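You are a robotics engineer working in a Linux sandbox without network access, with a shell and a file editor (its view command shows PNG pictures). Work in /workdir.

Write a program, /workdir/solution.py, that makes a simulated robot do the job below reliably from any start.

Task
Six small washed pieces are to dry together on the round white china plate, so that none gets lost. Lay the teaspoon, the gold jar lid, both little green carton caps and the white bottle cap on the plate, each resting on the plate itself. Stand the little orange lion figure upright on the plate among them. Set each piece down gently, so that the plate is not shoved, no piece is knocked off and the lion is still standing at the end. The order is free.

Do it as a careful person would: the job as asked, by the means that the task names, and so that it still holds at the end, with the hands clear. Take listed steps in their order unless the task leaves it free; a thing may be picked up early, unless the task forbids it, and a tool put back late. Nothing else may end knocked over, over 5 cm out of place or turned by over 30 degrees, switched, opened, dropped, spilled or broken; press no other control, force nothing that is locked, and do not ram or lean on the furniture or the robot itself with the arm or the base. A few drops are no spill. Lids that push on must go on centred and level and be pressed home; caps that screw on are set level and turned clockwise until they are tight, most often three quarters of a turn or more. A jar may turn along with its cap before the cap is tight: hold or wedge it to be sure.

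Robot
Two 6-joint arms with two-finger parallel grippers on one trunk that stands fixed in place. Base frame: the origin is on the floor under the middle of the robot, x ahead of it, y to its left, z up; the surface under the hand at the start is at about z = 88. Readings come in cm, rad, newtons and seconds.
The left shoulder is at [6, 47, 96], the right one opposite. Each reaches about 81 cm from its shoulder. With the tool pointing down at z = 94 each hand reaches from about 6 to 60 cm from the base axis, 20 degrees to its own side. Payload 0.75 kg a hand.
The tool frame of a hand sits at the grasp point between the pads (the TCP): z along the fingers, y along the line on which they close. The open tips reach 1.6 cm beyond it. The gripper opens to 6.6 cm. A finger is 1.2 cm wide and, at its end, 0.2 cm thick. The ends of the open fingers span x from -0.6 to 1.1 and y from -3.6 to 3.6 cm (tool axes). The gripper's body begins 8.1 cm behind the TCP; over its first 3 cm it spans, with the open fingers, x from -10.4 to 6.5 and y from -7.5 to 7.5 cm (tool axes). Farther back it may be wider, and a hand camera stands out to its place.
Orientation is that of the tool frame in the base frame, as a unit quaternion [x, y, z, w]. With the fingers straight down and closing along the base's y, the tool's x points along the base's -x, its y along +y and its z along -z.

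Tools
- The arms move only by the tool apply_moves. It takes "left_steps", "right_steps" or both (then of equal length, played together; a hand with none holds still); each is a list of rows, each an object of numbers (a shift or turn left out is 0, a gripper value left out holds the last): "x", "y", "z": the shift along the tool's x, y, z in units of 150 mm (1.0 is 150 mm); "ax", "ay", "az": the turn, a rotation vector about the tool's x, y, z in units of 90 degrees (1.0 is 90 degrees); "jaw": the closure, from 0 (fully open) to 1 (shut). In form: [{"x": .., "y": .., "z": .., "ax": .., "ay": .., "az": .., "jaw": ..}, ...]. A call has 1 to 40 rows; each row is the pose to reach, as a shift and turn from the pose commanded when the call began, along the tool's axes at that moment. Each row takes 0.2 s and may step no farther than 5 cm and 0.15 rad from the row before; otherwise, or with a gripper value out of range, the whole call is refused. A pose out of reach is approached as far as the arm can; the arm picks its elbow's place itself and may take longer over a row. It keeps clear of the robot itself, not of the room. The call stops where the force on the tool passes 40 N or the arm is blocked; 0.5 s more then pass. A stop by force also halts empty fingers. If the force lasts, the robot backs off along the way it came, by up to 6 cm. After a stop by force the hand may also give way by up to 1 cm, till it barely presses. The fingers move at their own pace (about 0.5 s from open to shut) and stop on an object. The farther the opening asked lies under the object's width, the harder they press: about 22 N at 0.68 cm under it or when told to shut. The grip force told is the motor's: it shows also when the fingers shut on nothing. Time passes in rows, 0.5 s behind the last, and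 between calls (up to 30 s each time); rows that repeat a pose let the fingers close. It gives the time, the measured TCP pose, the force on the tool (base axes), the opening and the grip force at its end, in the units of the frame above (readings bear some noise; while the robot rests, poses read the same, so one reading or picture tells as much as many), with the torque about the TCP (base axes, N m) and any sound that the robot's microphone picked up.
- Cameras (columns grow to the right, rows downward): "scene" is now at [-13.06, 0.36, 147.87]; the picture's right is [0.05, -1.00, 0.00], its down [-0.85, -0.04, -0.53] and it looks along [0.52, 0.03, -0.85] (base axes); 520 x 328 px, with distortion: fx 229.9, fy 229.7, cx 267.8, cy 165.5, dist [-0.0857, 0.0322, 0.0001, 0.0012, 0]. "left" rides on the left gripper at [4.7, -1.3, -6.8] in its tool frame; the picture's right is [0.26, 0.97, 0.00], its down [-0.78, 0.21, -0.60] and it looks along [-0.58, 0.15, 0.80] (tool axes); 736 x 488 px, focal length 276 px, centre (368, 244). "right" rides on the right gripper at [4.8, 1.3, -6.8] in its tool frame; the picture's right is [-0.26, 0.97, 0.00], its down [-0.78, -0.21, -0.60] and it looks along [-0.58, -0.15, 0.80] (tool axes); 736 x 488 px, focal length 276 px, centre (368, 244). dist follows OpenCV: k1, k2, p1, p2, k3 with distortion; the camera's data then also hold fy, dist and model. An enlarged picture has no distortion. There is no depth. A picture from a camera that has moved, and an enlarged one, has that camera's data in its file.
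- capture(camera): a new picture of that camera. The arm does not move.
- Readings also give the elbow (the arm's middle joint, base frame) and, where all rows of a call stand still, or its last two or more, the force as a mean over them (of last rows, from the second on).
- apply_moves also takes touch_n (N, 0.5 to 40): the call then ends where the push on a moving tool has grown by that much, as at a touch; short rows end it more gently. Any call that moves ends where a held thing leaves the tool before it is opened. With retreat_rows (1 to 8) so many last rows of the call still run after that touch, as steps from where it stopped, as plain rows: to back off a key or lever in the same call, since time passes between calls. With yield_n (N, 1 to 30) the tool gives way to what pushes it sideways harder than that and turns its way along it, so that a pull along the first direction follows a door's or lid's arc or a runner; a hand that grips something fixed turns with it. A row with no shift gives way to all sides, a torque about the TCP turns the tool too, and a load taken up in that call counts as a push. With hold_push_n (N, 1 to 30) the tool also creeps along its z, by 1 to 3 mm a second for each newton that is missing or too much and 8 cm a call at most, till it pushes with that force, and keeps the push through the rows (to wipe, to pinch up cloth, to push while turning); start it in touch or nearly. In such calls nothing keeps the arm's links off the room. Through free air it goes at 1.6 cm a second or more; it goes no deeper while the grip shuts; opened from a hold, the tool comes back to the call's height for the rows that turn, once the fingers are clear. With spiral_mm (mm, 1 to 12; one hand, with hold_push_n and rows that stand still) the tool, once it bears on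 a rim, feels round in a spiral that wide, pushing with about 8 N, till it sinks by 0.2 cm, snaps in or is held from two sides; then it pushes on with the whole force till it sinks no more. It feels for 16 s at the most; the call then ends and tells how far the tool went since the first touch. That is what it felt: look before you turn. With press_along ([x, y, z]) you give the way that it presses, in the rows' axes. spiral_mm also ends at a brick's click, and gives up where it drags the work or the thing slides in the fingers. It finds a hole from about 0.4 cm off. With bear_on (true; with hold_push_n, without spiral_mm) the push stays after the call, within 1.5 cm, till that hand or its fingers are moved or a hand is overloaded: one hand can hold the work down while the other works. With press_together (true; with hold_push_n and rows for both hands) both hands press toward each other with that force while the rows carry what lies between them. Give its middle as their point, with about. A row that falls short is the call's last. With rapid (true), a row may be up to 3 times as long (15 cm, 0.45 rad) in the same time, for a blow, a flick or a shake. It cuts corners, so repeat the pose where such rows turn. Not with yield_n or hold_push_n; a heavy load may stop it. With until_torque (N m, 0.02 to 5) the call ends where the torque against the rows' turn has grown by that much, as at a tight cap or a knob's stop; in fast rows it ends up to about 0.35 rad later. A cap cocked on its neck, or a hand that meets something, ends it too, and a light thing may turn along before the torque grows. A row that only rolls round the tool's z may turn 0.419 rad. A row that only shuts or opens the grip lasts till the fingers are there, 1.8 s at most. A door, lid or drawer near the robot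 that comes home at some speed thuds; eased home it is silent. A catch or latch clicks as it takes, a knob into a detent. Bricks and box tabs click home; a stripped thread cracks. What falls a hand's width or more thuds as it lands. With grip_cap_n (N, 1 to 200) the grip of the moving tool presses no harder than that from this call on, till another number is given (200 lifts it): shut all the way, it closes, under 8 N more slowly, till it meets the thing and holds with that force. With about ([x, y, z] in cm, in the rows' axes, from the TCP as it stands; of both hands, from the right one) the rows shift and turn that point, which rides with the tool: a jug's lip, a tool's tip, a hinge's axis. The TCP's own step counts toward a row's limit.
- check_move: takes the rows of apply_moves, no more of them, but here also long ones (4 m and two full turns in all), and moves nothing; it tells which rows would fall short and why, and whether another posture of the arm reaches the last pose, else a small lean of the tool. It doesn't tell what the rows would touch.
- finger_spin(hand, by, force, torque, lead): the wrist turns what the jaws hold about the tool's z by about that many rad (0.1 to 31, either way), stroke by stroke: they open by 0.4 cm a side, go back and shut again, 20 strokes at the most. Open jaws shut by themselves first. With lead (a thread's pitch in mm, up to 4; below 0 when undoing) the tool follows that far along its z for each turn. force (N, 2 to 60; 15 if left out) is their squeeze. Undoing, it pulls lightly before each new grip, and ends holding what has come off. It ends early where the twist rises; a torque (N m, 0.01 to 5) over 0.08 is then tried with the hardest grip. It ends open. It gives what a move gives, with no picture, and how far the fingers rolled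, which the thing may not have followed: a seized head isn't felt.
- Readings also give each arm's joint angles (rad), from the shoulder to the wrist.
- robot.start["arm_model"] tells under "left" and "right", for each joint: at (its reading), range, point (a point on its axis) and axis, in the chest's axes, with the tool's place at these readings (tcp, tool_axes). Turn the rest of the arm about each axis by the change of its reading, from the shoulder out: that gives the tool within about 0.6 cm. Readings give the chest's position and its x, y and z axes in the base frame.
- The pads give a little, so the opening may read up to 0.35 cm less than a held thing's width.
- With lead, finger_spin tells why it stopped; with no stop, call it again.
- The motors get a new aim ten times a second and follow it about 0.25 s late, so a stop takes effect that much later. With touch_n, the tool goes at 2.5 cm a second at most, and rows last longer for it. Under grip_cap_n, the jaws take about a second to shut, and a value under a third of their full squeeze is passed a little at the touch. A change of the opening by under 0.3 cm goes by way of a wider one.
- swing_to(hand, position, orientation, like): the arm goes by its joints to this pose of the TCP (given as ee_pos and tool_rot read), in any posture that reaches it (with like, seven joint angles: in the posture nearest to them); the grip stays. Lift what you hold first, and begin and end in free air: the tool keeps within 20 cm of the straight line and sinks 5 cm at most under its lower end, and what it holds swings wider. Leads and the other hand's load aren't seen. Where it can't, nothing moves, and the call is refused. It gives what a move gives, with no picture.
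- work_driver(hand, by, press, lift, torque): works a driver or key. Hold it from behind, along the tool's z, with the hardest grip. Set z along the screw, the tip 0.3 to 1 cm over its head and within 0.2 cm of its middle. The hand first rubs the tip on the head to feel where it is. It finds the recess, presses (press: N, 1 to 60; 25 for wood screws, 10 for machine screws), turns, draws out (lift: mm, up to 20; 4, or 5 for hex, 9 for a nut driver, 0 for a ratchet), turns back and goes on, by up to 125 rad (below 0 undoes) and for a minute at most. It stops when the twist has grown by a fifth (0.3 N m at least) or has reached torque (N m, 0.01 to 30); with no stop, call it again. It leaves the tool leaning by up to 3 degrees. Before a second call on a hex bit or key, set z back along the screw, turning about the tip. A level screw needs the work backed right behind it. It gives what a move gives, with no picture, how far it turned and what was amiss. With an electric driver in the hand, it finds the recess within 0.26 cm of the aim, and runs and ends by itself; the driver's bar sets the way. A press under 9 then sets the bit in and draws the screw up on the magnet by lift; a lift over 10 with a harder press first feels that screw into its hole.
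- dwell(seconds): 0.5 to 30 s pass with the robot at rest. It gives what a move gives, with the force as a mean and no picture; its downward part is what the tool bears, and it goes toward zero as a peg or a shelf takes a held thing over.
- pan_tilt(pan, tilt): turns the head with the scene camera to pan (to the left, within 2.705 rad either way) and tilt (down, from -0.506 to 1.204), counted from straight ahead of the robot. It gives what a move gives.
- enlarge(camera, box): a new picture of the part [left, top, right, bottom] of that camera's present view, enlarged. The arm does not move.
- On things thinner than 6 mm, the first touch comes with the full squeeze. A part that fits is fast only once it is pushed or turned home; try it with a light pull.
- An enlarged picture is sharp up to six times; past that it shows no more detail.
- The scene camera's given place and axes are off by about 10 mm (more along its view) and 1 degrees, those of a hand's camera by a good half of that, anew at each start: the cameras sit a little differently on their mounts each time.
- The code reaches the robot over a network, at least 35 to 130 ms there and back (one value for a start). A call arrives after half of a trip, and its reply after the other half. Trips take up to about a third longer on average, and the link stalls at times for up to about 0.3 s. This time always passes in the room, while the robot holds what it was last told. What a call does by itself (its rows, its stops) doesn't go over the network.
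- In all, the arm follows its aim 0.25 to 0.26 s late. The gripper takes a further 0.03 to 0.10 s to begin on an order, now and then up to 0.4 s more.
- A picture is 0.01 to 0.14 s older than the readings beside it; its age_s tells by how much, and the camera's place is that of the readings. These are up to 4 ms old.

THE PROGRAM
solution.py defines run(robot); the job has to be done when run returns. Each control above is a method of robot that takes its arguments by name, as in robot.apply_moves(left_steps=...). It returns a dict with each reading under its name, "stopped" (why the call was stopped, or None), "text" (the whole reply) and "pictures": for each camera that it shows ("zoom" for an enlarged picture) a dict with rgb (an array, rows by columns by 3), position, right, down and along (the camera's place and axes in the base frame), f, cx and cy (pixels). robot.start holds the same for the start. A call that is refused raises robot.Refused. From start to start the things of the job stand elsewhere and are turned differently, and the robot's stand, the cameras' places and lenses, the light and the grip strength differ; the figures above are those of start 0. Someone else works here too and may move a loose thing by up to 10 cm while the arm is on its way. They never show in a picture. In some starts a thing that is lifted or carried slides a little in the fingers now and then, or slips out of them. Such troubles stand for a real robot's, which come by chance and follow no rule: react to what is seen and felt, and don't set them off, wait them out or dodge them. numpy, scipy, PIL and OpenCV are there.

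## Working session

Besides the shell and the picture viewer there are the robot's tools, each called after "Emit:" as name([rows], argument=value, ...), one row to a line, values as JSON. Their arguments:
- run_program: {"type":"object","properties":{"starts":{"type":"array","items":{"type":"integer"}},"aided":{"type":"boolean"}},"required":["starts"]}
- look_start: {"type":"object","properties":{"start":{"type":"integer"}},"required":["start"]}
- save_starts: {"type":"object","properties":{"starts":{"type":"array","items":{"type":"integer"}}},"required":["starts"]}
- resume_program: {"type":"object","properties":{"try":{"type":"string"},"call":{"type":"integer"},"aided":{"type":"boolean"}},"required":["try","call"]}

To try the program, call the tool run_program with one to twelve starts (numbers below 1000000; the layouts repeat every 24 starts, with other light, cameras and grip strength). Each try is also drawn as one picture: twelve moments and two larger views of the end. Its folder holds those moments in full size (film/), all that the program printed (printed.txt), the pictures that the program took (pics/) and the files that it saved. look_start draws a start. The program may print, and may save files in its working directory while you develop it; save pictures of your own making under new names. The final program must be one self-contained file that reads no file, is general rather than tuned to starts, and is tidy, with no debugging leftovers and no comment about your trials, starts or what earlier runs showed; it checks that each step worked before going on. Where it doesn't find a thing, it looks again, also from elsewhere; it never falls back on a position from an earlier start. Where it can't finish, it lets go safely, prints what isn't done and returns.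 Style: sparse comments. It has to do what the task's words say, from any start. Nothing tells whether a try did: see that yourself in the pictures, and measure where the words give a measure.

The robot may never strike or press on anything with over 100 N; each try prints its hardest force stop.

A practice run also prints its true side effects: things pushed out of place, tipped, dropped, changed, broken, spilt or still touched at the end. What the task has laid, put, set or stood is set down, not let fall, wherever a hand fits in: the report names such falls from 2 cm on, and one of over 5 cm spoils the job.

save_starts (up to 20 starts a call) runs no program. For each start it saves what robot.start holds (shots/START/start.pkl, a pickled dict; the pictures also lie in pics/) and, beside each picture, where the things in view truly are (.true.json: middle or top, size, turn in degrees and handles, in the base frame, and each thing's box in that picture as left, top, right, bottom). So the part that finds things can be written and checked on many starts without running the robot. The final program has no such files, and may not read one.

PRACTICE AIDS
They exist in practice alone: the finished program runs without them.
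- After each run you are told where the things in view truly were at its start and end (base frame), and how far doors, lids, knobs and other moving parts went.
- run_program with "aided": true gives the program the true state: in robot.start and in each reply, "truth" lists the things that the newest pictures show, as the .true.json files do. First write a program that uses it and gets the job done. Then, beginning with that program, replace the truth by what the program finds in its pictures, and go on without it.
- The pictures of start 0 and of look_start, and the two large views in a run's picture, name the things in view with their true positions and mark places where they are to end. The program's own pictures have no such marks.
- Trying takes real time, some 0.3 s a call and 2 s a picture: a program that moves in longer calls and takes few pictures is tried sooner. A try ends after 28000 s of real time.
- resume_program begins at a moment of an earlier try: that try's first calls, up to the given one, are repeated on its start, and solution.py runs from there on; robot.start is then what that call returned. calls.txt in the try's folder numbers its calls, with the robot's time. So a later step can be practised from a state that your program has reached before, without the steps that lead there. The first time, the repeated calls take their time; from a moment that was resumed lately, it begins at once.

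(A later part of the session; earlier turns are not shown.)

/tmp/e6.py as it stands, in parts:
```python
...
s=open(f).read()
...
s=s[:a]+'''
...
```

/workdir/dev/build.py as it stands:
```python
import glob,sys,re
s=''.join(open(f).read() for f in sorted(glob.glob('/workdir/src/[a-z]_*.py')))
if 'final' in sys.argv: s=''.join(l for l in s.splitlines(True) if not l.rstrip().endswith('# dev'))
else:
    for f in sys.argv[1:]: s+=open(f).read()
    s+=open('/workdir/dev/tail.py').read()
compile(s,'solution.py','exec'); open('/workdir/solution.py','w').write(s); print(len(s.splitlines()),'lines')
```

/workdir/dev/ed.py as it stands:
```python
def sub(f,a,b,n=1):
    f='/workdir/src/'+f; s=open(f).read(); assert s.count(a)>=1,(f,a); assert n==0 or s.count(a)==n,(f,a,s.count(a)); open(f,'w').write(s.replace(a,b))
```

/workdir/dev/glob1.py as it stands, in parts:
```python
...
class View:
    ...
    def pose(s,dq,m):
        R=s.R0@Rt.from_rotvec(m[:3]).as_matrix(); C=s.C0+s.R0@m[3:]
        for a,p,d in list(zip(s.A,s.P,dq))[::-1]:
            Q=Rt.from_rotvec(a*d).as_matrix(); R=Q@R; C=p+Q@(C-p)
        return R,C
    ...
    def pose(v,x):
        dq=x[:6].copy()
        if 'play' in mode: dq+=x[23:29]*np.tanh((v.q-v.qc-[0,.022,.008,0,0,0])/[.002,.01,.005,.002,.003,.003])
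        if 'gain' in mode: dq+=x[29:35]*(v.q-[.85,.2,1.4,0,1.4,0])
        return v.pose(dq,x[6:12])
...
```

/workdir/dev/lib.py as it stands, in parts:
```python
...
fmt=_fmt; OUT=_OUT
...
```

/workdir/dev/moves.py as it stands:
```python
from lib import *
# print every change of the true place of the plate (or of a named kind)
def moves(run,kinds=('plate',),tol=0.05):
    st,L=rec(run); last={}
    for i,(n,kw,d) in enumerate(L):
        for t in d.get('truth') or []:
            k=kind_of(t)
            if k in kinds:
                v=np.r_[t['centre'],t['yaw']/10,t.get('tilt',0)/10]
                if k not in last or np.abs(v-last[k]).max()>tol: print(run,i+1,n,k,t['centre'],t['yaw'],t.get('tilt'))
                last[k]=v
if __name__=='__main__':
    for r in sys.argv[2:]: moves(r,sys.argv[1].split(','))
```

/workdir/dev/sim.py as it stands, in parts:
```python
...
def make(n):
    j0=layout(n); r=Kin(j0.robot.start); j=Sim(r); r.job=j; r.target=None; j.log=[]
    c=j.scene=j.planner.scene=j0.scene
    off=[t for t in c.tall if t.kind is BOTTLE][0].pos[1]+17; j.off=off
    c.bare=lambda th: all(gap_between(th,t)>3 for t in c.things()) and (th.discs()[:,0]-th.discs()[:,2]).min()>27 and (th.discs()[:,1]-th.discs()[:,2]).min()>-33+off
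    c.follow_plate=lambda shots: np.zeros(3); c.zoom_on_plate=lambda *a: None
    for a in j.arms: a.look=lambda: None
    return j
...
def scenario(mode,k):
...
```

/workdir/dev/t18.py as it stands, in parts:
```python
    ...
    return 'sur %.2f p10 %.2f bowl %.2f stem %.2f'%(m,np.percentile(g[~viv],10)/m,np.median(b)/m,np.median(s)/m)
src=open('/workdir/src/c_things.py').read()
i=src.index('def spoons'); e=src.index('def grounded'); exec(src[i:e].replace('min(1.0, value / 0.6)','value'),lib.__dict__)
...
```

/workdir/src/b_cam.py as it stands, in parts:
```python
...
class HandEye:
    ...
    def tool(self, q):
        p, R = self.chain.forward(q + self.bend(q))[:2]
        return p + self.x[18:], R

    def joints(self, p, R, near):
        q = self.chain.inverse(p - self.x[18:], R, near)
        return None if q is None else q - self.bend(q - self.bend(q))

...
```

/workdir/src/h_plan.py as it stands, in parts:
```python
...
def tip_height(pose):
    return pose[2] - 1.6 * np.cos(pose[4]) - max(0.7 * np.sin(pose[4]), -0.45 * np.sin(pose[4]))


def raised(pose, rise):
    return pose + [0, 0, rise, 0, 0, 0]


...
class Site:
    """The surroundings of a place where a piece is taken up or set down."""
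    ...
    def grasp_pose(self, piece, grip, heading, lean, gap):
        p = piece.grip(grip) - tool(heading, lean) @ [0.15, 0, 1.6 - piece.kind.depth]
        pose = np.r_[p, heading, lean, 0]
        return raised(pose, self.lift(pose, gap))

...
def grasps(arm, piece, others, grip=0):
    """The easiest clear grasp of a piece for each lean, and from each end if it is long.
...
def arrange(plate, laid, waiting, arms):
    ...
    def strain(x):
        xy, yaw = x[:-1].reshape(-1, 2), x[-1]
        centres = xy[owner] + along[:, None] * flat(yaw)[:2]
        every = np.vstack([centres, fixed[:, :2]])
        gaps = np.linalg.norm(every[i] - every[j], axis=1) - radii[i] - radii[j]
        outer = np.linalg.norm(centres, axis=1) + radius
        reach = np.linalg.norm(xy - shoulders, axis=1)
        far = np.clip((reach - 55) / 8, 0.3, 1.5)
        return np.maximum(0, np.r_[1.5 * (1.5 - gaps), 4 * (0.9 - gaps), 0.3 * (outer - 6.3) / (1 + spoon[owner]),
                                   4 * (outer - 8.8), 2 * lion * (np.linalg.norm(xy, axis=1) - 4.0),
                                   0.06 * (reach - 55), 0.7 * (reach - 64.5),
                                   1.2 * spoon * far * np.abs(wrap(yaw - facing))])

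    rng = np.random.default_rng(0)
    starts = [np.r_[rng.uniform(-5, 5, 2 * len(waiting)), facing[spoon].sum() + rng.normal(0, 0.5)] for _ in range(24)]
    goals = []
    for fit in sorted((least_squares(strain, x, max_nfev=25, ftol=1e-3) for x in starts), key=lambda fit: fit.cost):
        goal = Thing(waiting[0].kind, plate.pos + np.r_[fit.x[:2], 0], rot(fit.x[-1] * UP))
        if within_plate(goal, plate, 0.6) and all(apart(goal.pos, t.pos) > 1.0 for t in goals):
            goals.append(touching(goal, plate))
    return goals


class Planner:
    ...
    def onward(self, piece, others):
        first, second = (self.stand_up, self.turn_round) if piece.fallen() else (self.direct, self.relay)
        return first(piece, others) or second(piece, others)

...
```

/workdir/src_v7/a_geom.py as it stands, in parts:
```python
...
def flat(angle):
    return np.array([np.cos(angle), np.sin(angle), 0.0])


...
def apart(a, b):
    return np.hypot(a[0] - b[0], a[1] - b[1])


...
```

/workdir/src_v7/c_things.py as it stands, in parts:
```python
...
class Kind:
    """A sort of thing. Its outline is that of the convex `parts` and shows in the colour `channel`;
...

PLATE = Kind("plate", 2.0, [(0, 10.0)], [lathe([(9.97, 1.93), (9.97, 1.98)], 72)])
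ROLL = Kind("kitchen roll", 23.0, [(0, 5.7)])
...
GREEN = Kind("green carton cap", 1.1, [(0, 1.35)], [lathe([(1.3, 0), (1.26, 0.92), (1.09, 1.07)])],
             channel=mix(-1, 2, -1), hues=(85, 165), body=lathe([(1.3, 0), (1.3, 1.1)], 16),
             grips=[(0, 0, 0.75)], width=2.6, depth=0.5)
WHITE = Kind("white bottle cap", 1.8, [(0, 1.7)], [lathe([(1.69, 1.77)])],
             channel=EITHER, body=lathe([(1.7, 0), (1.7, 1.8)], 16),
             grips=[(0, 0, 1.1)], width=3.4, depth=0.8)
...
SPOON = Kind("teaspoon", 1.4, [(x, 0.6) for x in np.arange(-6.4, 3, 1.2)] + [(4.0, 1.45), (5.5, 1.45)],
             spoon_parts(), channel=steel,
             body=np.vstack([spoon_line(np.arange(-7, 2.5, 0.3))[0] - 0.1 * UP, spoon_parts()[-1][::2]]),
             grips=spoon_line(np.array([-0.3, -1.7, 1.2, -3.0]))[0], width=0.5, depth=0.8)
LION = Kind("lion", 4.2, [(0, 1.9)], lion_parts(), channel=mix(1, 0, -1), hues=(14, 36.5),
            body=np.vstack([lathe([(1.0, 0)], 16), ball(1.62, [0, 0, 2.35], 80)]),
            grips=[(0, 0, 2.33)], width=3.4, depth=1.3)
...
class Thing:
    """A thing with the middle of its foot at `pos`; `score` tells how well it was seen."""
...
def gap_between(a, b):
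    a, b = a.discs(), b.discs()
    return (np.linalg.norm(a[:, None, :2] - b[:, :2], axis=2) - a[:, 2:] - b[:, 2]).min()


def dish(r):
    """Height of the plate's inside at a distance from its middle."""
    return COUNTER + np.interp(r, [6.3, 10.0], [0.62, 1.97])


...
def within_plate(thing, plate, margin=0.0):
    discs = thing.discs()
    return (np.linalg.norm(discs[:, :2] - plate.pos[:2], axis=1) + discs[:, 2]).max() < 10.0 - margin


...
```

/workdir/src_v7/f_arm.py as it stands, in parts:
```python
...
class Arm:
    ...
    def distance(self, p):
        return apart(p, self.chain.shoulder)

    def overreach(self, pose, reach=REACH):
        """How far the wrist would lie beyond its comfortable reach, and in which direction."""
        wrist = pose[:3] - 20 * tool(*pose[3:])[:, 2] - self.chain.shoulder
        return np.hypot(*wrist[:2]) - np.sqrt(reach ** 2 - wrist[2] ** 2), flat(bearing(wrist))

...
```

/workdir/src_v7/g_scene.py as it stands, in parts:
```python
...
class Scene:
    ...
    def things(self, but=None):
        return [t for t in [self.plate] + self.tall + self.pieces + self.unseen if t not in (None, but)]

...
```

```bash
cd /workdir/dev; export OMP_NUM_THREADS=1 OPENBLAS_NUM_THREADS=1
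grep -B2 "trouble" ../runs/028_start1063/dev.txt ../runs/028_start1000/dev.txt -h | cut -c1-200; python moves.py spoon 028_start1063 | cut -c1-120 | head -4; python moves.py lion 028_start1000 | cut -c1-120| head -4; grep "sight.*white" ../runs/028_start133/dev.txt | cut -c1-200; python chk2.py '028_*' | cut -c1-200 | tail -12
```

```text
 69 glide right [-0.03 -0.07 -0.24] [ 4.29 -3.54 -5.38 -6.29  8.47 14.49] [[ 1.79 -3.14  1.95  0.    0.    0.  ] [ 1.16 -0.29 -4.07  0.    0.    0.  ]]
 70 sight <teasp 34.25,-30.45,88.00 yaw21 tilt0 s0.91> <teasp 34.25,-30.45,88.00 yaw21 tilt0 s0.00> False
 70 trouble the teaspoon is not seen where it was
--
164 glide left [-0.09 -0.14  0.12] [-3.49  5.58 -7.92  3.    8.16 -7.79] [[-0.72  0.95  2.96  0.    0.    0.  ] [-1.33  0.36 -2.06  0.    0.    0.  ]]
165 sight <lion 59.69,10.96,88.00 yaw-18 tilt0 s0.96> <lion 59.69,10.96,88.00 yaw-18 tilt0 s0.00> False
165 trouble the lion is not seen where it was
028_start1063 1 swing_to spoon [33.9, -30.6, 88.7] 20.0 0
028_start1063 69 apply_moves spoon [38.8, -34.9, 88.7] 5.0 18
028_start1063 88 apply_moves spoon [38.7, -35.0, 88.7] 6.0 16
028_start1063 89 apply_moves spoon [38.5, -34.9, 91.8] 6.0 15
028_start1000 1 swing_to lion [59.1, 11.4, 90.0] -20.0 0
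028_start1000 164 apply_moves lion [64.8, 7.3, 90.0] -34.0 0
028_start1000 182 apply_moves lion [64.8, 7.2, 90.0] -34.0 0
028_start1000 183 apply_moves lion [64.7, 7.2, 94.2] -34.0 0
139 sight <white 30.13,11.77,88.00 yaw0 tilt0 s0.97> <white 30.14,11.79,88.07 yaw0 tilt0 s0.64> True
141 sight <white 30.14,11.79,88.07 yaw0 tilt0 s0.64> <white 30.06,11.85,88.14 yaw-0 tilt0 s0.62> True
* | gol 0.4/0.1 spo 0.7/0.2 gre 0.1/0.1 gre 0.5/0.1 whi 0.5/0.2 lio 0.0/0.0 | nudged [] | gap 1.3 spoon lion | tilt max 14 lion 0 | plate 0.0
```

```bash
cd /workdir/dev; cat sim.py; grep "plan" ../runs/028_start1054/dev.txt | cut -c1-170 | head -6
```

```text
from t11 import *
class Kin:
    class Refused(Exception): pass
    def __init__(s,start):
        s.start=start; s.cmd={}; s.t={}; s.q={}; s.gap={'left':6.6,'right':6.6}; s.width=0; s.q5=9; s.room=9; s.notes=[]; s.calls=0
    def reply(s,text=''):
        d=dict(stopped=None,text=text)
        for a in s.job.arms:
            if a.side in s.q: q=np.insert(s.true(a),2,0)
            else: q=s.start[a.side+'_joint angles']
            d[a.side+'_joint angles']=q; d[a.side+'_finger_gap']=s.gap[a.side]
        return d
    def true(s,a):
        o=s.q[a.side]; lo,hi=np.array(a.band(o))-a.learnt; s.t[a.side]=np.clip(s.t.get(a.side,o),o+lo,o+hi); return s.t[a.side]
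    def arm(s,h): return s.job.arms[h=='right']
    def swing_to(s,hand,position,orientation):
        a=s.arm(hand); s.cmd[hand]=np.array(position),Rotation.from_quat(orientation).as_matrix()
        s.q[hand]=a.chain.inverse(*s.cmd[hand],np.array([0.3*a.sign,-0.5,1.8,0,1.8,0])); return s.reply()
    def apply_moves(s,left_steps=None,right_steps=None,**o):
        h='left' if left_steps else 'right'; a=s.arm(h); p0,R0=pl,Rl=s.cmd[h]; s.calls+=1; P=[]
        for r in left_steps or right_steps:
            p,R=p0+R0@np.array([r['x'],r['y'],r['z']])*15,R0@rot(np.array([r['ax'],r['ay'],r['az']])*np.pi/2)
            if np.linalg.norm(p-pl)>5 or np.linalg.norm(rotvec(Rl.T@R))>0.15: raise s.Refused('long row')
            P.append((p,R)); pl,Rl=p,R
        s.gap[h]=max(6.6*(1-r['jaw']),s.width if r['jaw']>0.99 else 0)
        obs=columns(t for t in s.job.scene.things() if t.kind is not PLATE and t is not s.target)
        for p,R in P:
            q=a.chain.inverse(p,R,s.q[h])
            if q is None or np.any(q<a.chain.range[:,0]) or np.any(q>a.chain.range[:,1]):
                s.notes.append('limit %s'%q); return s.reply('out of reach')
            s.q[h]=q; s.cmd[h]=p,R; s.q5=min(s.q5,q[4])
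            p,R=a.chain.forward(s.true(a))[:2]
            X=p+hand_points(round(s.gap[h],1))@R.T
            if a.held: X=np.vstack([X,in_room(a.held,p,R).body()])
            if len(obs)>1:
                c=np.maximum(np.hypot(X[:,:1]-obs[:,0],X[:,1:2]-obs[:,1])-obs[:,2],X[:,2:]-obs[:,3]).min()
                if c<s.room:
                    s.room=c; D=np.maximum(np.hypot(X[:,:1]-obs[:,0],X[:,1:2]-obs[:,1])-obs[:,2],X[:,2:]-obs[:,3]); i,k=np.unravel_index(D.argmin(),D.shape); import traceback; s.where=([f.name for f in traceback.extract_stack()[-5:-3]],np.round((X[i]-p)@R,1).tolist(),np.round(obs[k,2:],1).tolist())
        return s.reply()
class Sim(Job):
    def sight(s,plan,piece,spans): return replace(piece)
    def see_load(s,arm): pass
    def survey(s): s.scene.pieces.sort(key=lambda t:list(PIECES).index(t.kind))
    def calibrate(s,*a): return True
    def transfer(s,p):
        s.log.append('%s%s%s:%.2f'%(p.arm.side[0].upper(),p.piece.kind.name[:3],'' if over_plate(p.goal,s.scene.plate) else '*',p.pose[4])); s.robot.width=p.piece.kind.width; s.robot.target=p.piece
        try: return Job.transfer(s,p)
        except Trouble as t: s.log.append('!%s'%t); raise
        finally: s.robot.target=None
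    def let_go(s,arm):
        t=in_room(arm.held,*arm.where())
        if t.kind is LION and not t.fallen() and t.tilt()>0.1: s.log.append('(%.0f)'%np.degrees(t.tilt()))
        Job.let_go(s,arm); s.robot.target=s.scene.pieces[-1]
def make(n):
    j0=layout(n); r=Kin(j0.robot.start); j=Sim(r); r.job=j; r.target=None; j.log=[]
    c=j.scene=j.planner.scene=j0.scene
    off=[t for t in c.tall if t.kind is BOTTLE][0].pos[1]+17; j.off=off
    c.bare=lambda th: all(gap_between(th,t)>3 for t in c.things()) and (th.discs()[:,0]-th.discs()[:,2]).min()>27 and (th.discs()[:,1]-th.discs()[:,2]).min()>-33+off
    c.follow_plate=lambda shots: np.zeros(3); c.zoom_on_plate=lambda *a: None
    for a in j.arms: a.look=lambda: None
    return j
def free(j,t,but):
    d=t.discs(); return all(gap_between(t,u)>0.3 for u in j.scene.things(but=but)) and (d[:,0]-d[:,2]).min()>25 and (d[:,0]+d[:,2]).max()<71 and d[:,1].min()>-35+j.off
def fallen(rng,at,plate):
    R=rot(rng.uniform(0,7)*UP)@rot([0,np.radians(rng.choice([180] if 'up' in sys.argv else [74,104])),0])@rot(rng.uniform(0,7)*UP)
    return touching(Thing(LION,np.r_[at[:2],90]-R@LION.grips[0],R,1.0),plate)
def scenario(mode,k):
    rng=np.random.default_rng(k); j=make(k%24); c=j.scene
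    if mode in('fall','fallplate'):
        lion=c.pieces[-1]; play(j,rng); on=c.pieces[-1]; c.pieces[-1]=lion
        while True:
            t=fallen(rng,(lion.pos+flat(rng.uniform(0,7))*rng.uniform(2,11)) if mode=='fall' else on.pos+np.r_[rng.uniform(-2.5,2.5,2),0],c.plate)
            if free(j,t,lion) if mode=='fall' else within_plate(t,c.plate) and all(gap_between(t,u)>-0.5 for u in c.pieces[:-1]): break
        c.pieces[-1]=t; what=fmt(t)
    elif mode=='move':
        while True:
            u=rng.choice([c.plate]+c.pieces); t=replace(u,pos=u.pos+flat(rng.uniform(0,7))*rng.uniform(4,10))
            if free(j,t,u): break
        u.pos=t.pos; what=fmt(u)
    elif mode=='lion':
        u=c.pieces[-1]
        while True:
            t=replace(u,pos=u.pos+flat(rng.uniform(0,7))*rng.uniform(4,10))
            if free(j,t,u): break
        u.pos=t.pos; what=fmt(u)+' d%.1f'%min(a.distance(t.pos) for a in j.arms)
        if min(a.distance(t.pos) for a in j.arms)<64: c.pieces[:]=[]; c.undone=lambda: []
    elif mode=='lean':
        u=rng.choice([t for t in c.pieces if t.kind in (GOLD,GOLD,GREEN)][:2]); w=u.kind.width/2
        while True:
            a=rng.uniform(0,7); tilt=rng.uniform(0.5,0.75) if u.kind is GOLD else 1.57
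            t=touching(Thing(u.kind,c.plate.pos+flat(a)*(10+w*rng.uniform(0.1,0.5) if u.kind is GOLD else rng.uniform(11.5,16)),rot(tilt*flat(a+np.pi/2 if u.kind is GOLD else rng.uniform(0,7))),1.0),c.plate)
            if all(gap_between(t,v)>0.3 for v in c.things(but=u) if v.kind is not PLATE): break
        u.pos,u.R=t.pos,t.R; what=fmt(u)
    else: what=''
    return j,what
if __name__=='__main__':
    import io,contextlib
    for k in range(int(sys.argv[2]),int(sys.argv[3])):
        j,what=scenario(sys.argv[1],k); t0=time.time()
        with contextlib.redirect_stdout(io.StringIO()): j.work()
        u=j.scene.undone(); r=j.robot
        if u or '-q' not in sys.argv or r.room<0 or r.notes or any(x[0]=='!' for x in j.log):
            print(k,what,' '.join(j.log)[:230],'UNDONE %s'%u if u else '','q5 %.2f room %.2f'%(r.q5,r.room),r.notes[:1] or '',r.where if r.room<0 else '','%.0fs'%(time.time()-t0),flush=True)
 42 plan right <gold 49.81,-22.21,88.00 yaw0 tilt0 s0.98> -> <gold 49.24,-3.73,89.08 yaw-170 tilt0 s0.00> twist 0.00 lean 0.30 gap 6.6 cost 0.60
 65 plan right <teasp 29.48,-25.47,88.00 yaw-56 tilt0 s0.99> -> <teasp 39.76,-4.66,89.46 yaw-88 tilt0 s0.00> twist -1.72 lean 0.00 gap 2.5 cost 2.66
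 89 plan left <green 39.17,15.90,88.00 yaw0 tilt0 s1.00> -> <green 47.99,2.00,89.47 yaw-43 tilt0 s0.00> twist 0.00 lean 0.40 gap 4.6 cost 1.21
113 plan right <green 39.82,-20.14,88.00 yaw0 tilt0 s1.00> -> <green 47.28,-9.23,88.72 yaw-22 tilt0 s0.00> twist 0.00 lean 0.15 gap 4.6 cost 0.99
138 plan left <white 30.11,11.93,88.00 yaw0 tilt0 s1.00> -> <white 44.26,2.77,89.62 yaw33 tilt0 s0.00> twist 0.00 lean 0.30 gap 5.4 cost 2.16
162 plan left <lion 56.13,26.71,88.00 yaw64 tilt0 s1.00> -> <lion 37.55,-2.80,89.39 yaw18 tilt0 s0.00> twist 0.30 lean 0.72 gap 5.4 cost 2.15
```

```bash
cd /workdir/dev; export OMP_NUM_THREADS=1 OPENBLAS_NUM_THREADS=1
python - <<'E'
from ed import sub
sub('h_plan.py', '''        if within_plate(goal, plate, 0.6) and all(apart(goal.pos, t.pos) > 1.0 for t in goals):
''', '''        steady = goal.kind is not LION or apart(goal.pos, plate.pos) < FLAT - 1.1
        if steady and within_plate(goal, plate, 0.6) and all(apart(goal.pos, t.pos) > 1.0 for t in goals):
''')
sub('c_things.py', '''np.interp(r, [6.3, 10.0], [0.62, 1.97])''', '''np.interp(r, [FLAT, 10.0], [0.62, 1.97])''')
sub('c_things.py', '''PLATE = Kind("plate"''', '''FLAT = 6.3  # radius of the plate's level middle
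PLATE = Kind("plate"''')
sub('h_plan.py', '''0.3 * (outer - 6.3) /''', '''0.3 * (outer - FLAT) /''')
E
python build.py
(timeout 560 python sim.py plain 0 24 > s1.txt; timeout 300 python sim.py lion 0 40 -q >> s1.txt) & timeout 560 python sim.py move 0 70 > s2.txt; wait; echo; grep -c . s1.txt s2.txt; grep -h "UNDONE\|\*\|!\|room -" s1.txt s2.txt | cut -c1-220
```

```text
1881 lines

s1.txt:25
s2.txt:67
6  Rgol:0.58 Rtea*:0.00 Rtea:0.40 Lgre:0.40 Rgre:0.30 Lwhi:0.50 Llio:0.50  q5 0.41 room 0.15   13s
8  Rgol:0.50 Rtea*:0.00 Ltea:0.15 Lgre:0.00 Rgre:0.30 Lwhi:0.58 Llio:0.40  q5 0.27 room 0.25   10s
11  Rgol:0.72 Rtea*:0.00 Ltea:0.40 Lgre:0.15 Lgre:0.58 Lwhi:0.30 Llio:0.50  q5 0.41 room 0.25   14s
28 <lion 66.74,18.97,88.00 yaw-163 tilt0 s1.00> d66.9 Rgol:0.00 Rtea:0.15 Lgre:0.00 Rgre:0.15 Lwhi:0.00 UNDONE ['lion'] q5 0.88 room 0.20   10s
6 <green 34.41,20.18,88.00 yaw-90 tilt0 s1.00> Rgol:0.58 Rtea*:0.00 Rtea:0.40 Lgre:0.40 Rgre:0.30 Lwhi:0.50 Llio:0.50  q5 0.41 room 0.15   13s
8 <white 34.79,20.47,88.00 yaw-90 tilt0 s1.00> Rgol:0.50 Rtea*:0.00 Ltea:0.15 Lgre:0.00 Rgre:0.30 Lwhi:0.58 Llio:0.40  q5 0.28 room 0.25   13s
30 <plate 46.09,-1.37,88.00 yaw-157 tilt0 s1.00> Rgol:0.15 Rtea*:0.00 Rtea:0.30 Lgre:0.40 Rgre:0.40 Lwhi:0.15 Llio:0.50  q5 0.50 room 0.22   10s
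32 <lion 44.73,25.14,88.00 yaw-122 tilt0 s1.00> Rgol:0.50 Rtea*:0.00 Ltea:0.15 Lgre:0.00 Rgre:0.30 Lwhi:0.58 Llio:0.40  q5 0.27 room 0.25   11s
48 <lion 60.75,-0.26,88.00 yaw34 tilt0 s1.00> Rgol:0.15 Rtea:0.30 Lgre:0.30 Rgre:0.00 Lwhi:0.40 UNDONE ['lion'] q5 0.58 room 0.18   13s
54 <gold 47.19,-25.54,88.00 yaw-90 tilt0 s1.00> Rgol:0.58 Rtea*:0.00 Rtea:0.40 Lgre:0.40 Rgre:0.30 Lwhi:0.50 Llio:0.50  q5 0.35 room 0.15   16s
59 <white 34.12,19.74,88.00 yaw-90 tilt0 s1.00> Rgol:0.72 Rtea*:0.00 Ltea:0.40 Lgre:0.15 Lgre:0.58 Lwhi:0.30 Llio:0.50  q5 0.41 room 0.25   14s
```

```bash
cd /workdir/dev; export OMP_NUM_THREADS=1 OPENBLAS_NUM_THREADS=1
cat > t69.py <<'E'
from sim import *
for mode,k in (('move',48),('lion',28)):
    j,what=scenario(mode,k); c=j.scene; lion=c.pieces[-1]
    print(what,[round(a.distance(lion.pos),1) for a in j.arms],[fmt(t) for t in c.tall+[c.plate]])
    for a in j.arms: print(a.side,[(round(p.pose[4],2),round(p.cost,1)) for p in grasps(a,lion,c.things(but=lion))])
# reach map for the lion without neighbours
j=make(0); a=j.arms[0]
for d in np.arange(69,78,0.5):
    lion=Thing(LION,np.r_[a.chain.shoulder[:2],88]+d*flat(-0.7))
    g=grasps(a,lion,[]); s=Site(lion.pos,[])
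    row=[]
    for lean in (0.8,0.88,0.96,1.05):
        p=s.grasp_pose(lion,0,-0.7,lean,5.4); q=a.eye.joints(p[:3],tool(*p[3:]),np.array([0.7,0.2,1.3,0,1.5,0]))
        row.append('%.2f: over %.1f tip %.1f q5 %s'%(lean,a.overreach(raised(p,1.0))[0],tip_height(p)-88,None if q is None else round(q[4],2)))
    print(d,len(g),' | '.join(row))
E
python t69.py
```

```text
<lion 60.75,-0.26,88.00 yaw34 tilt0 s1.00> [np.float64(72.3), np.float64(72.0)] ['<kitch 65.00,26.00,88.00 yaw-90 tilt0 s1.00>', '<spray 65.00,-22.00,88.00 yaw-90 tilt0 s1.00>', '<plate 42.00,-6.00,88.00 yaw-171 tilt0 s1.00>']
left []
right []
<lion 66.74,18.97,88.00 yaw-163 tilt0 s1.00> d66.9 [np.float64(66.9), np.float64(89.7)] ['<kitch 65.00,31.00,88.00 yaw-90 tilt0 s1.00>', '<spray 65.00,-17.00,88.00 yaw-90 tilt0 s1.00>', '<plate 32.30,2.00,88.00 yaw-170 tilt0 s1.00>']
left []
right []
69.0 3 0.80: over -2.0 tip 1.0 q5 0.5 | 0.88: over -3.2 tip 1.1 q5 0.35 | 0.96: over -4.4 tip 1.1 q5 0.21 | 1.05: over -5.6 tip 1.3 q5 0.06
69.5 3 0.80: over -1.5 tip 1.0 q5 0.52 | 0.88: over -2.7 tip 1.1 q5 0.37 | 0.96: over -3.9 tip 1.1 q5 0.23 | 1.05: over -5.1 tip 1.3 q5 0.07
70.0 2 0.80: over -1.0 tip 1.0 q5 0.54 | 0.88: over -2.2 tip 1.1 q5 0.39 | 0.96: over -3.4 tip 1.1 q5 0.24 | 1.05: over -4.6 tip 1.3 q5 0.09
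70.5 2 0.80: over -0.5 tip 1.0 q5 0.56 | 0.88: over -1.7 tip 1.1 q5 0.41 | 0.96: over -2.9 tip 1.1 q5 0.26 | 1.05: over -4.1 tip 1.3 q5 0.1
71.0 1 0.80: over 0.0 tip 1.0 q5 0.58 | 0.88: over -1.2 tip 1.1 q5 0.43 | 0.96: over -2.4 tip 1.1 q5 0.28 | 1.05: over -3.6 tip 1.3 q5 0.12
71.5 1 0.80: over 0.5 tip 1.0 q5 0.61 | 0.88: over -0.7 tip 1.1 q5 0.45 | 0.96: over -1.9 tip 1.1 q5 0.3 | 1.05: over -3.1 tip 1.3 q5 0.14
72.0 1 0.80: over 1.0 tip 1.0 q5 0.64 | 0.88: over -0.2 tip 1.1 q5 0.47 | 0.96: over -1.4 tip 1.1 q5 0.32 | 1.05: over -2.6 tip 1.3 q5 0.16
72.5 0 0.80: over 1.5 tip 1.0 q5 0.67 | 0.88: over 0.3 tip 1.1 q5 0.49 | 0.96: over -0.9 tip 1.1 q5 0.34 | 1.05: over -2.1 tip 1.3 q5 0.18
73.0 0 0.80: over 2.0 tip 1.0 q5 0.7 | 0.88: over 0.8 tip 1.1 q5 0.52 | 0.96: over -0.4 tip 1.1 q5 0.36 | 1.05: over -1.6 tip 1.3 q5 0.2
73.5 0 0.80: over 2.5 tip 1.0 q5 0.74 | 0.88: over 1.3 tip 1.1 q5 0.55 | 0.96: over 0.1 tip 1.1 q5 0.38 | 1.05: over -1.1 tip 1.3 q5 0.22
74.0 0 0.80: over 3.0 tip 1.0 q5 0.8 | 0.88: over 1.8 tip 1.1 q5 0.58 | 0.96: over 0.6 tip 1.1 q5 0.41 | 1.05: over -0.6 tip 1.3 q5 0.24
74.5 0 0.80: over 3.5 tip 1.0 q5 None | 0.88: over 2.3 tip 1.1 q5 0.62 | 0.96: over 1.1 tip 1.1 q5 0.44 | 1.05: over -0.1 tip 1.3 q5 0.26
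75.0 0 0.80: over 4.0 tip 1.0 q5 None | 0.88: over 2.8 tip 1.1 q5 0.67 | 0.96: over 1.6 tip 1.1 q5 0.47 | 1.05: over 0.4 tip 1.3 q5 0.29
75.5 0 0.80: over 4.5 tip 1.0 q5 None | 0.88: over 3.3 tip 1.1 q5 0.74 | 0.96: over 2.1 tip 1.1 q5 0.51 | 1.05: over 0.9 tip 1.3 q5 0.32
76.0 0 0.80: over 5.0 tip 1.0 q5 None | 0.88: over 3.8 tip 1.1 q5 None | 0.96: over 2.6 tip 1.1 q5 0.55 | 1.05: over 1.4 tip 1.3 q5 0.35
76.5 0 0.80: over 5.5 tip 1.0 q5 None | 0.88: over 4.3 tip 1.1 q5 None | 0.96: over 3.1 tip 1.1 q5 0.61 | 1.05: over 1.9 tip 1.3 q5 0.38
77.0 0 0.80: over 6.0 tip 1.0 q5 None | 0.88: over 4.8 tip 1.1 q5 None | 0.96: over 3.6 tip 1.1 q5 None | 1.05: over 2.4 tip 1.3 q5 0.42
77.5 0 0.80: over 6.5 tip 1.0 q5 None | 0.88: over 5.3 tip 1.1 q5 None | 0.96: over 4.1 tip 1.1 q5 None | 1.05: over 2.9 tip 1.3 q5 0.48
```

```bash
cd /workdir/dev; export OMP_NUM_THREADS=1 OPENBLAS_NUM_THREADS=1
timeout 500 python sim.py fallplate 0 14 > s1.txt & timeout 500 python sim.py fall 0 14 > s2.txt; wait; grep -c . s1.txt s2.txt; grep -h "UNDONE\|!\|room -" s1.txt s2.txt | cut -c1-220
```

```text
s1.txt:14
s2.txt:14
6 <lion 46.22,0.12,89.58 yaw154 tilt74 s1.00> Rwhi*:0.40 Rwhi:0.30 Rwhi*:0.30 Rwhi:0.30 Rwhi*:0.30 Rwhi:0.30 UNDONE ['lion'] q5 0.40 room -0.20  (['bring', 'carry'], [-1.5, 0.6, 1.1], [2.3, 92.2]) 31s
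8 <lion 54.13,24.50,88.96 yaw4 tilt74 s1.00> Llio*:0.88 Llio:0.40  q5 0.53 room -0.22  (['attempt', 'park'], [-0.5, -2.2, 1.6], [1.9, 92.3]) 2s
```

Emit:
run_program(starts=[1054,1035,1083,1077], aided=true)

```text
start 1054: the program ran to its end; ended at 323 s after 193 calls; force stops 0; side effects: none; picture: runs/029_start1054/film.png
truly, at the start (base frame, cm): teaspoon middle [29.7, -25.4, 88.7], turned -55.0 degrees; side plate middle [44.8, -4.4, 89.0], turned -177.0 degrees; lid middle [50.0, -22.0, 88.7], turned -90.0 degrees; lid middle [39.0, 16.0, 88.5], turned -90.0 degrees; lid middle [40.0, -20.0, 88.5], turned -90.0 degrees; washing-up liquid cap middle [30.0, 12.0, 88.9], turned -90.0 degrees; lion straw topper middle [55.8, 26.9, 90.0], turned 66.0 degrees; top linen unit drawer middle [42.1, 4.1, 77.2], slid to 0.0 (shut 0.0, open 38.5); spray bottle trigger middle [65.0, -18.3, 110.5], turned to -0.0 degrees (shut 0.0, open 20.0); spray bottle middle [65.0, -22.0, 101.5], turned -90.0 degrees; kitchen roll middle [65.0, 26.0, 99.5], turned -90.0 degrees
truly, at the end (base frame, cm): teaspoon middle [41.6, -6.0, 89.6], turned -74.0 degrees; side plate middle [44.8, -4.4, 89.0], turned -177.0 degrees; lid middle [49.4, -3.4, 89.6], turned -92.0 degrees; lid middle [42.4, 2.3, 89.6], turned -134.0 degrees; lid middle [47.0, -9.1, 89.2], turned -103.0 degrees; washing-up liquid cap middle [46.8, 2.1, 89.9], turned -64.0 degrees; lion straw topper middle [43.8, -1.6, 90.6], turned 53.0 degrees; pure water lever middle [64.0, -52.8, 93.0], turned to 0.0 degrees (shut 0.0, open 80.0)
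truly, parts that move: top linen unit drawer slides from 0 (shut) to 385 (open) mm: 0 at the start, 0 to 0 on the way, 0 at the end; spray bottle trigger turns from 0 (shut) to 20 (open) degrees: -0 at the start, -0 to -0 on the way, -0 at the end; pure water lever turns from 0 (shut) to 80 (open) degrees: 0 at the start, 0 to 0 on the way, 0 at the end; second linen unit drawer slides from 0 (shut) to 385 (open) mm: 0 at the start, 0 to 0 on the way, 0 at the end; filtered water lever turns from 0 (shut) to 80 (open) degrees: 0 at the start, 0 to 0 on the way, 0 at the end
All six pieces are on the plate, and the lion stands.
calls 193 cpu 19

start 1035: the program ran to its end; ended at 356 s after 197 calls; force stops 0; side effects: none; picture: runs/029_start1035/film.png
truly, at the start (base frame, cm): teaspoon middle [30.9, -18.0, 88.7], turned 110.0 degrees; side plate middle [48.6, 8.6, 89.0], turned 67.0 degrees; lid middle [50.0, -12.0, 88.7], turned -90.0 degrees; lid middle [39.0, 26.0, 88.5], turned -90.0 degrees; lid middle [40.0, -10.0, 88.5], turned -90.0 degrees; washing-up liquid cap middle [30.0, 22.0, 88.9], turned -90.0 degrees; lion straw topper middle [51.2, 40.5, 90.0], turned 82.0 degrees; top linen unit drawer middle [42.1, 14.1, 77.2], slid to 0.0 (shut 0.0, open 38.5); kitchen roll middle [65.0, 36.0, 99.5], turned -90.0 degrees; spray bottle trigger middle [65.0, -8.3, 110.5], turned to -0.0 degrees (shut 0.0, open 20.0); spray bottle middle [65.0, -12.0, 101.5], turned -90.0 degrees; heater power button middle [45.4, -21.3, 144.0], slid to -0.0 (shut 0.0, open 0.4)
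truly, at the end (base frame, cm): teaspoon middle [50.5, 12.2, 89.7], turned 153.0 degrees; side plate middle [48.6, 8.6, 89.0], turned 67.0 degrees; lid middle [46.9, 3.6, 89.7], turned -78.0 degrees; lid middle [49.3, 8.9, 89.2], turned -167.0 degrees; lid middle [42.0, 6.3, 89.5], turned -112.0 degrees; washing-up liquid cap middle [52.6, 6.1, 89.5], turned -51.0 degrees; lion straw topper middle [44.9, 9.4, 90.6], turned -38.0 degrees; heater temperature dial middle [44.8, -36.5, 143.0], turned to 0.0 degrees (shut -45.0, open 45.0); kitchen roll middle [65.0, 36.0, 99.5], turned -90.0 degrees; pure water lever middle [64.0, -42.7, 93.0], turned to 0.0 degrees (shut 0.0, open 80.0); pink hand towel middle [26.5, -58.5, 72.3], its own corners [[24.6, -48.9, 59.8], [25.5, -68.4, 59.8], [27.6, -67.9, 65.1], [27.8, -48.6, 65.2]], 8% lying open
truly, parts that move: top linen unit drawer slides from 0 (shut) to 385 (open) mm: 0 at the start, 0 to 0 on the way, 0 at the end; spray bottle trigger turns from 0 (shut) to 20 (open) degrees: -0 at the start, -0 to -0 on the way, -0 at the end; heater power button slides from 0 (shut) to 4 (open) mm: -0 at the start, -0 to -0 on the way, -0 at the end; heater temperature dial turns from -45 (shut) to 45 (open) degrees: 0 at the start, 0 to 0 on the way, 0 at the end; tap spout turns from -35 (shut) to 75 (open) degrees: 0 at the start, 0 to 0 on the way, 0 at the end; pure water lever turns from 0 (shut) to 80 (open) degrees: 0 at the start, 0 to 0 on the way, 0 at the end; filtered water lever turns from 0 (shut) to 80 (open) degrees: 0 at the start, 0 to 0 on the way, 0 at the end; second linen unit drawer slides from 0 (shut) to 385 (open) mm: 0 at the start, 0 to 0 on the way, 0 at the end
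All six pieces are on the plate, and the lion stands.
calls 197 cpu 19

start 1083: the program ran to its end; ended at 338 s after 194 calls; force stops 0; side effects: none; picture: runs/029_start1083/film.png
truly, at the start (base frame, cm): teaspoon middle [30.9, -18.0, 88.7], turned 110.0 degrees; side plate middle [48.6, 8.6, 89.0], turned 67.0 degrees; lid middle [50.0, -12.0, 88.7], turned -90.0 degrees; lid middle [39.0, 26.0, 88.5], turned -90.0 degrees; lid middle [40.0, -10.0, 88.5], turned -90.0 degrees; washing-up liquid cap middle [30.0, 22.0, 88.9], turned -90.0 degrees; lion straw topper middle [51.2, 40.5, 90.0], turned 82.0 degrees; top linen unit drawer middle [42.1, 14.1, 77.2], slid to 0.0 (shut 0.0, open 38.5); spray bottle middle [65.0, -12.0, 101.5], turned -90.0 degrees; kitchen roll middle [65.0, 36.0, 99.5], turned -90.0 degrees
truly, at the end (base frame, cm): teaspoon middle [52.4, 10.0, 89.6], turned 120.0 degrees; side plate middle [48.6, 8.6, 89.0], turned 67.0 degrees; lid middle [44.1, 5.5, 89.7], turned -76.0 degrees; lid middle [48.5, 9.5, 89.2], turned -48.0 degrees; lid middle [48.3, 1.6, 89.5], turned -52.0 degrees; washing-up liquid cap middle [44.6, 11.6, 89.5], turned -104.0 degrees; lion straw topper middle [50.6, 5.5, 90.6], turned 47.0 degrees; heater temperature dial middle [44.8, -36.5, 143.0], turned to 0.0 degrees (shut -45.0, open 45.0); kitchen roll middle [65.0, 36.0, 99.5], turned -90.0 degrees; pure water lever middle [64.0, -42.8, 93.0], turned to 0.0 degrees (shut 0.0, open 80.0); pink hand towel middle [26.5, -58.5, 72.3], its own corners [[24.6, -48.9, 59.8], [25.4, -68.4, 59.8], [27.6, -67.9, 65.1], [27.7, -48.6, 65.2]], 8% lying open
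truly, parts that move: top linen unit drawer slides from 0 (shut) to 385 (open) mm: 0 at the start, 0 to 0 on the way, 0 at the end; filtered water lever turns from 0 (shut) to 80 (open) degrees: 0 at the start, 0 to 0 on the way, 0 at the end; tap spout turns from -35 (shut) to 75 (open) degrees: 0 at the start, 0 to 0 on the way, 0 at the end; heater temperature dial turns from -45 (shut) to 45 (open) degrees: 0 at the start, 0 to 0 on the way, 0 at the end; pure water lever turns from 0 (shut) to 80 (open) degrees: 0 at the start, 0 to 0 on the way, 0 at the end; spray bottle trigger turns from 0 (shut) to 20 (open) degrees: -0 at the start, -0 to -0 on the way, -0 at the end; second linen unit drawer slides from 0 (shut) to 385 (open) mm: 0 at the start, 0 to 0 on the way, 0 at the end
All six pieces are on the plate, and the lion stands.
calls 194 cpu 21

start 1077: the program ran to its end; ended at 475 s after 263 calls; force stops 0; side effects: none; picture: runs/029_start1077/film.png
truly, at the start (base frame, cm): teaspoon middle [31.7, -29.1, 88.7], turned -50.0 degrees; side plate middle [45.0, 6.7, 89.0], turned 88.0 degrees; lid middle [50.0, -17.0, 88.7], turned -90.0 degrees; lid middle [39.0, 21.0, 88.5], turned -90.0 degrees; lid middle [40.0, -15.0, 88.5], turned -90.0 degrees; washing-up liquid cap middle [30.0, 17.0, 88.9], turned -90.0 degrees; lion straw topper middle [59.3, 17.0, 90.0], turned -94.0 degrees; top linen unit drawer middle [42.1, 9.1, 77.2], slid to 0.0 (shut 0.0, open 38.5); spray bottle trigger middle [65.0, -13.3, 110.5], turned to -0.0 degrees (shut 0.0, open 20.0); spray bottle middle [65.0, -17.0, 101.5], turned -90.0 degrees; kitchen roll middle [65.0, 31.0, 99.5], turned -90.0 degrees
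truly, at the end (base frame, cm): teaspoon middle [45.5, 4.4, 89.6], turned 55.0 degrees; side plate middle [45.0, 6.7, 89.0], turned 88.0 degrees; lid middle [40.6, 6.0, 89.6], turned -102.0 degrees; lid middle [48.7, 3.0, 89.2], turned -97.0 degrees; lid middle [46.4, -0.1, 89.5], turned -48.0 degrees; washing-up liquid cap middle [51.8, 6.0, 89.9], turned -49.0 degrees; lion straw topper middle [44.2, 10.9, 90.6], turned -26.0 degrees; kitchen roll middle [65.0, 31.0, 99.5], turned -90.0 degrees
truly, parts that move: top linen unit drawer slides from 0 (shut) to 385 (open) mm: 0 at the start, 0 to 0 on the way, 0 at the end; spray bottle trigger turns from 0 (shut) to 20 (open) degrees: -0 at the start, -0 to -0 on the way, -0 at the end; pure water lever turns from 0 (shut) to 80 (open) degrees: 0 at the start, 0 to 0 on the way, 0 at the end; second linen unit drawer slides from 0 (shut) to 385 (open) mm: 0 at the start, 0 to 0 on the way, 0 at the end; filtered water lever turns from 0 (shut) to 80 (open) degrees: 0 at the start, 0 to 0 on the way, 0 at the end
the lion is not seen where it was
All six pieces are on the plate, and the lion stands.
calls 263 cpu 36
```

```bash
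cd /workdir/dev; export OMP_NUM_THREADS=1 OPENBLAS_NUM_THREADS=1
grep "plan\|trouble\|inspect" ../runs/029_start1077/dev.txt | cut -c1-170 | tail -9; python moves.py lion 029_start1077 | cut -c15-120 | head -3; for r in ../runs/028_* ../runs/029_*; do python chk2.py $(basename $r) | cut -c1-190 | tail -1; done
cat > t70.py <<'E'
from sim import *
j,what=scenario('fallplate',6); c=j.scene; P=j.planner; lion=c.pieces[-1]
print([ (fmt(t),round(gap_between(t,lion),1)) for t in c.pieces[:-1]],fmt(c.plate))
for drop in ([],[WHITE],[WHITE,GREEN],[WHITE,SPOON],[SPOON],[GREEN]):
    o=[t for t in c.things(but=lion) if t.kind not in drop]; print([k.name for k in drop],bool(P.onward(lion,o)))
E
python t70.py
```

```text
139 plan left <white 29.69,17.30,88.00 yaw0 tilt0 s0.97> -> <white 51.90,6.65,89.51 yaw48 tilt0 s0.00> twist 0.00 lean 0.40 gap 5.4 cost 0.99
162 plan left <lion 58.92,17.84,88.00 yaw-94 tilt0 s1.00> -> <lion 44.08,11.44,88.62 yaw43 tilt0 s0.00> twist 0.30 lean 0.30 gap 5.4 cost 1.42
164 trouble the lion is not seen where it was
173 inspect <lion 55.57,24.23,90.02 yaw146 tilt103 s1.00> <lion 55.63,24.18,90.12 yaw159 tilt105 s1.00>
174 plan left <lion 55.63,24.18,90.12 yaw159 tilt105 s1.00> -> <lion 38.40,28.25,90.21 yaw-171 tilt105 s0.00> twist 0.18 lean 0.72 gap 5.4 cost 22.87
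205 inspect <lion 37.92,29.03,89.04 yaw-88 tilt75 s1.00> <lion 38.01,29.07,89.02 yaw-89 tilt74 s0.96>
206 plan left <lion 38.01,29.07,89.02 yaw-89 tilt74 s1.00> -> <lion 31.00,15.00,88.00 yaw0 tilt0 s0.00> twist -0.24 lean -0.60 gap 5.4 cost 1.33
233 plan left <lion 31.00,14.73,88.00 yaw-87 tilt0 s0.97> -> <lion 44.08,11.44,88.62 yaw10 tilt0 s0.00> twist 0.00 lean 0.00 gap 5.4 cost 0.79
262 inspect <lion 44.01,11.50,88.62 yaw-23 tilt0 s0.97> <lion 43.99,11.49,88.62 yaw-26 tilt0 s0.92>
1 swing_to lion [59.3, 17.0, 90.0] -94.0 0
163 apply_moves lion [56.6, 21.6, 89.6] 160.0 104
164 capture lion [56.7, 21.6, 89.6] 166.0 104
start1000 | gol 0.2/0.0 spo 0.4/0.4 gre 0.3/0.0 gre 0.4/0.2 whi 0.6/0.2 lio 0.0/0.0 | nudged [] | gap 1.1 spoon gold | tilt max 27 lion 0 | plate 0.0
start1024 | gol 0.3/0.0 spo 0.6/0.1 gre 0.3/0.0 gre 0.5/0.2 whi 0.2/0.1 lio 0.1/0.1 | nudged [] | gap 1.1 spoon white | tilt max 15 lion 0 | plate 0.0
start1049 | gol 0.7/0.1 spo 0.6/0.0 gre 0.4/0.1 gre 0.8/0.1 whi 0.4/0.2 lio 0.1/0.1 | nudged [] | gap 1.1 gold white | tilt max 15 lion 0 | plate 0.0
start1054 | gol 0.2/0.1 spo 0.5/0.7 gre 0.8/0.3 gre 0.4/0.0 whi 0.7/0.2 lio 0.9/2.0 lio 0.9/1.4 lio 0.1/0.4 lio 0.1/0.1 | nudged ['spoon 0.3'] | gap 0.4 green0 white | tilt max 25 lion 0 | p
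start1063 | gol 0.8/0.1 spo 0.4/0.0 gre 0.6/0.3 gre 0.5/0.1 whi 1.1/0.3 lio 0.0/0.0 | nudged [] | gap 1.0 spoon green1 | tilt max 19 lion 0 | plate 0.0
start1070 | gol 0.4/0.1 spo 0.7/0.2 gre 0.1/0.1 gre 0.5/0.1 whi 0.5/0.2 lio 0.0/0.0 | nudged [] | gap 1.3 spoon lion | tilt max 14 lion 0 | plate 0.0
start1080 | gol 0.4/0.1 spo 0.0/0.0 gre 0.8/0.3 gre 0.2/0.1 whi 0.6/0.4 lio 0.1/0.1 | nudged [] | gap 1.1 spoon white | tilt max 19 lion 0 | plate 0.0
start133 | gol 0.6/0.1 spo 0.4/0.1 gre 0.8/0.2 gre 0.6/0.1 whi 0.7/0.2 lio 0.1/0.1 | nudged [] | gap 1.1 green0 lion | tilt max 19 lion 0 | plate 0.0
start1035 | gol 0.6/0.3 spo 0.2/0.1 gre 0.3/0.1 gre 0.6/0.4 whi 0.0/0.0 lio 0.0/0.0 | nudged [] | gap 1.0 green1 lion | tilt max 17 lion 0 | plate 0.0
start1054 | gol 0.2/0.0 spo 0.4/0.1 gre 0.6/0.2 gre 0.0/0.1 whi 1.3/0.2 lio 0.1/0.0 | nudged [] | gap 0.8 spoon lion | tilt max 19 lion 0 | plate 0.0
start1077 | gol 0.3/0.1 spo 1.1/0.1 gre 0.1/0.0 gre 0.6/0.1 whi 0.5/0.2 lio 0.5/1.0 lio 0.0/0.0 lio 0.0/0.0 | nudged [] | gap 1.1 gold lion | tilt max 16 lion 0 | plate 0.0
start1083 | gol 0.7/0.1 spo 0.5/0.6 gre 0.0/0.0 gre 1.0/0.2 whi 0.3/0.0 lio 0.0/0.0 | nudged [] | gap 1.3 green0 lion | tilt max 18 lion 0 | plate 0.0
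[('<gold 54.55,-5.10,88.93 yaw39 tilt6 s0.00>', np.float64(2.5)), ('<teasp 50.98,-1.36,88.83 yaw-136 tilt2 s0.00>', np.float64(-0.2)), ('<green 53.19,5.51,89.26 yaw29 tilt20 s0.00>', np.float64(3.9)), ('<green 49.83,-8.36,88.87 yaw40 tilt11 s0.00>', np.float64(4.5)), ('<white 44.39,-1.73,88.91 yaw43 tilt10 s0.00>', np.float64(-0.1))] <plate 50.60,-2.00,88.00 yaw-157 tilt0 s1.00>
[] False
['white bottle cap'] False
['white bottle cap', 'green carton cap'] False
['white bottle cap', 'teaspoon'] True
['teaspoon'] True
['green carton cap'] False
```

```bash
cd /workdir; rm -rf src_v8; cp -r src src_v8; cd dev; python build.py final; cd ..; cp solution.py dev/final_v8.py; grep -n "dev\b\|open(\|pickle\|truth" solution.py; python -c "import solution"; rm -rf __pycache__; awk 'length>120' solution.py | wc -l; grep -n "#" solution.py; diff dev/final_v7.py solution.py | grep -c '^[<>]'
```

```text
1833 lines
0
21:# Geometry
102:# Cameras and pictures
109:EITHER = mix(1 / 3, 1 / 3, 1 / 3)  # brightness, with edges of both signs
322:# The things on the counter
373:FLAT = 6.3  # radius of the plate's level middle
503:# Finding things in pictures
804:# Calibration
884:# Moving an arm
1063:# The scene
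1160:# Planning
1520:# The job
45
```

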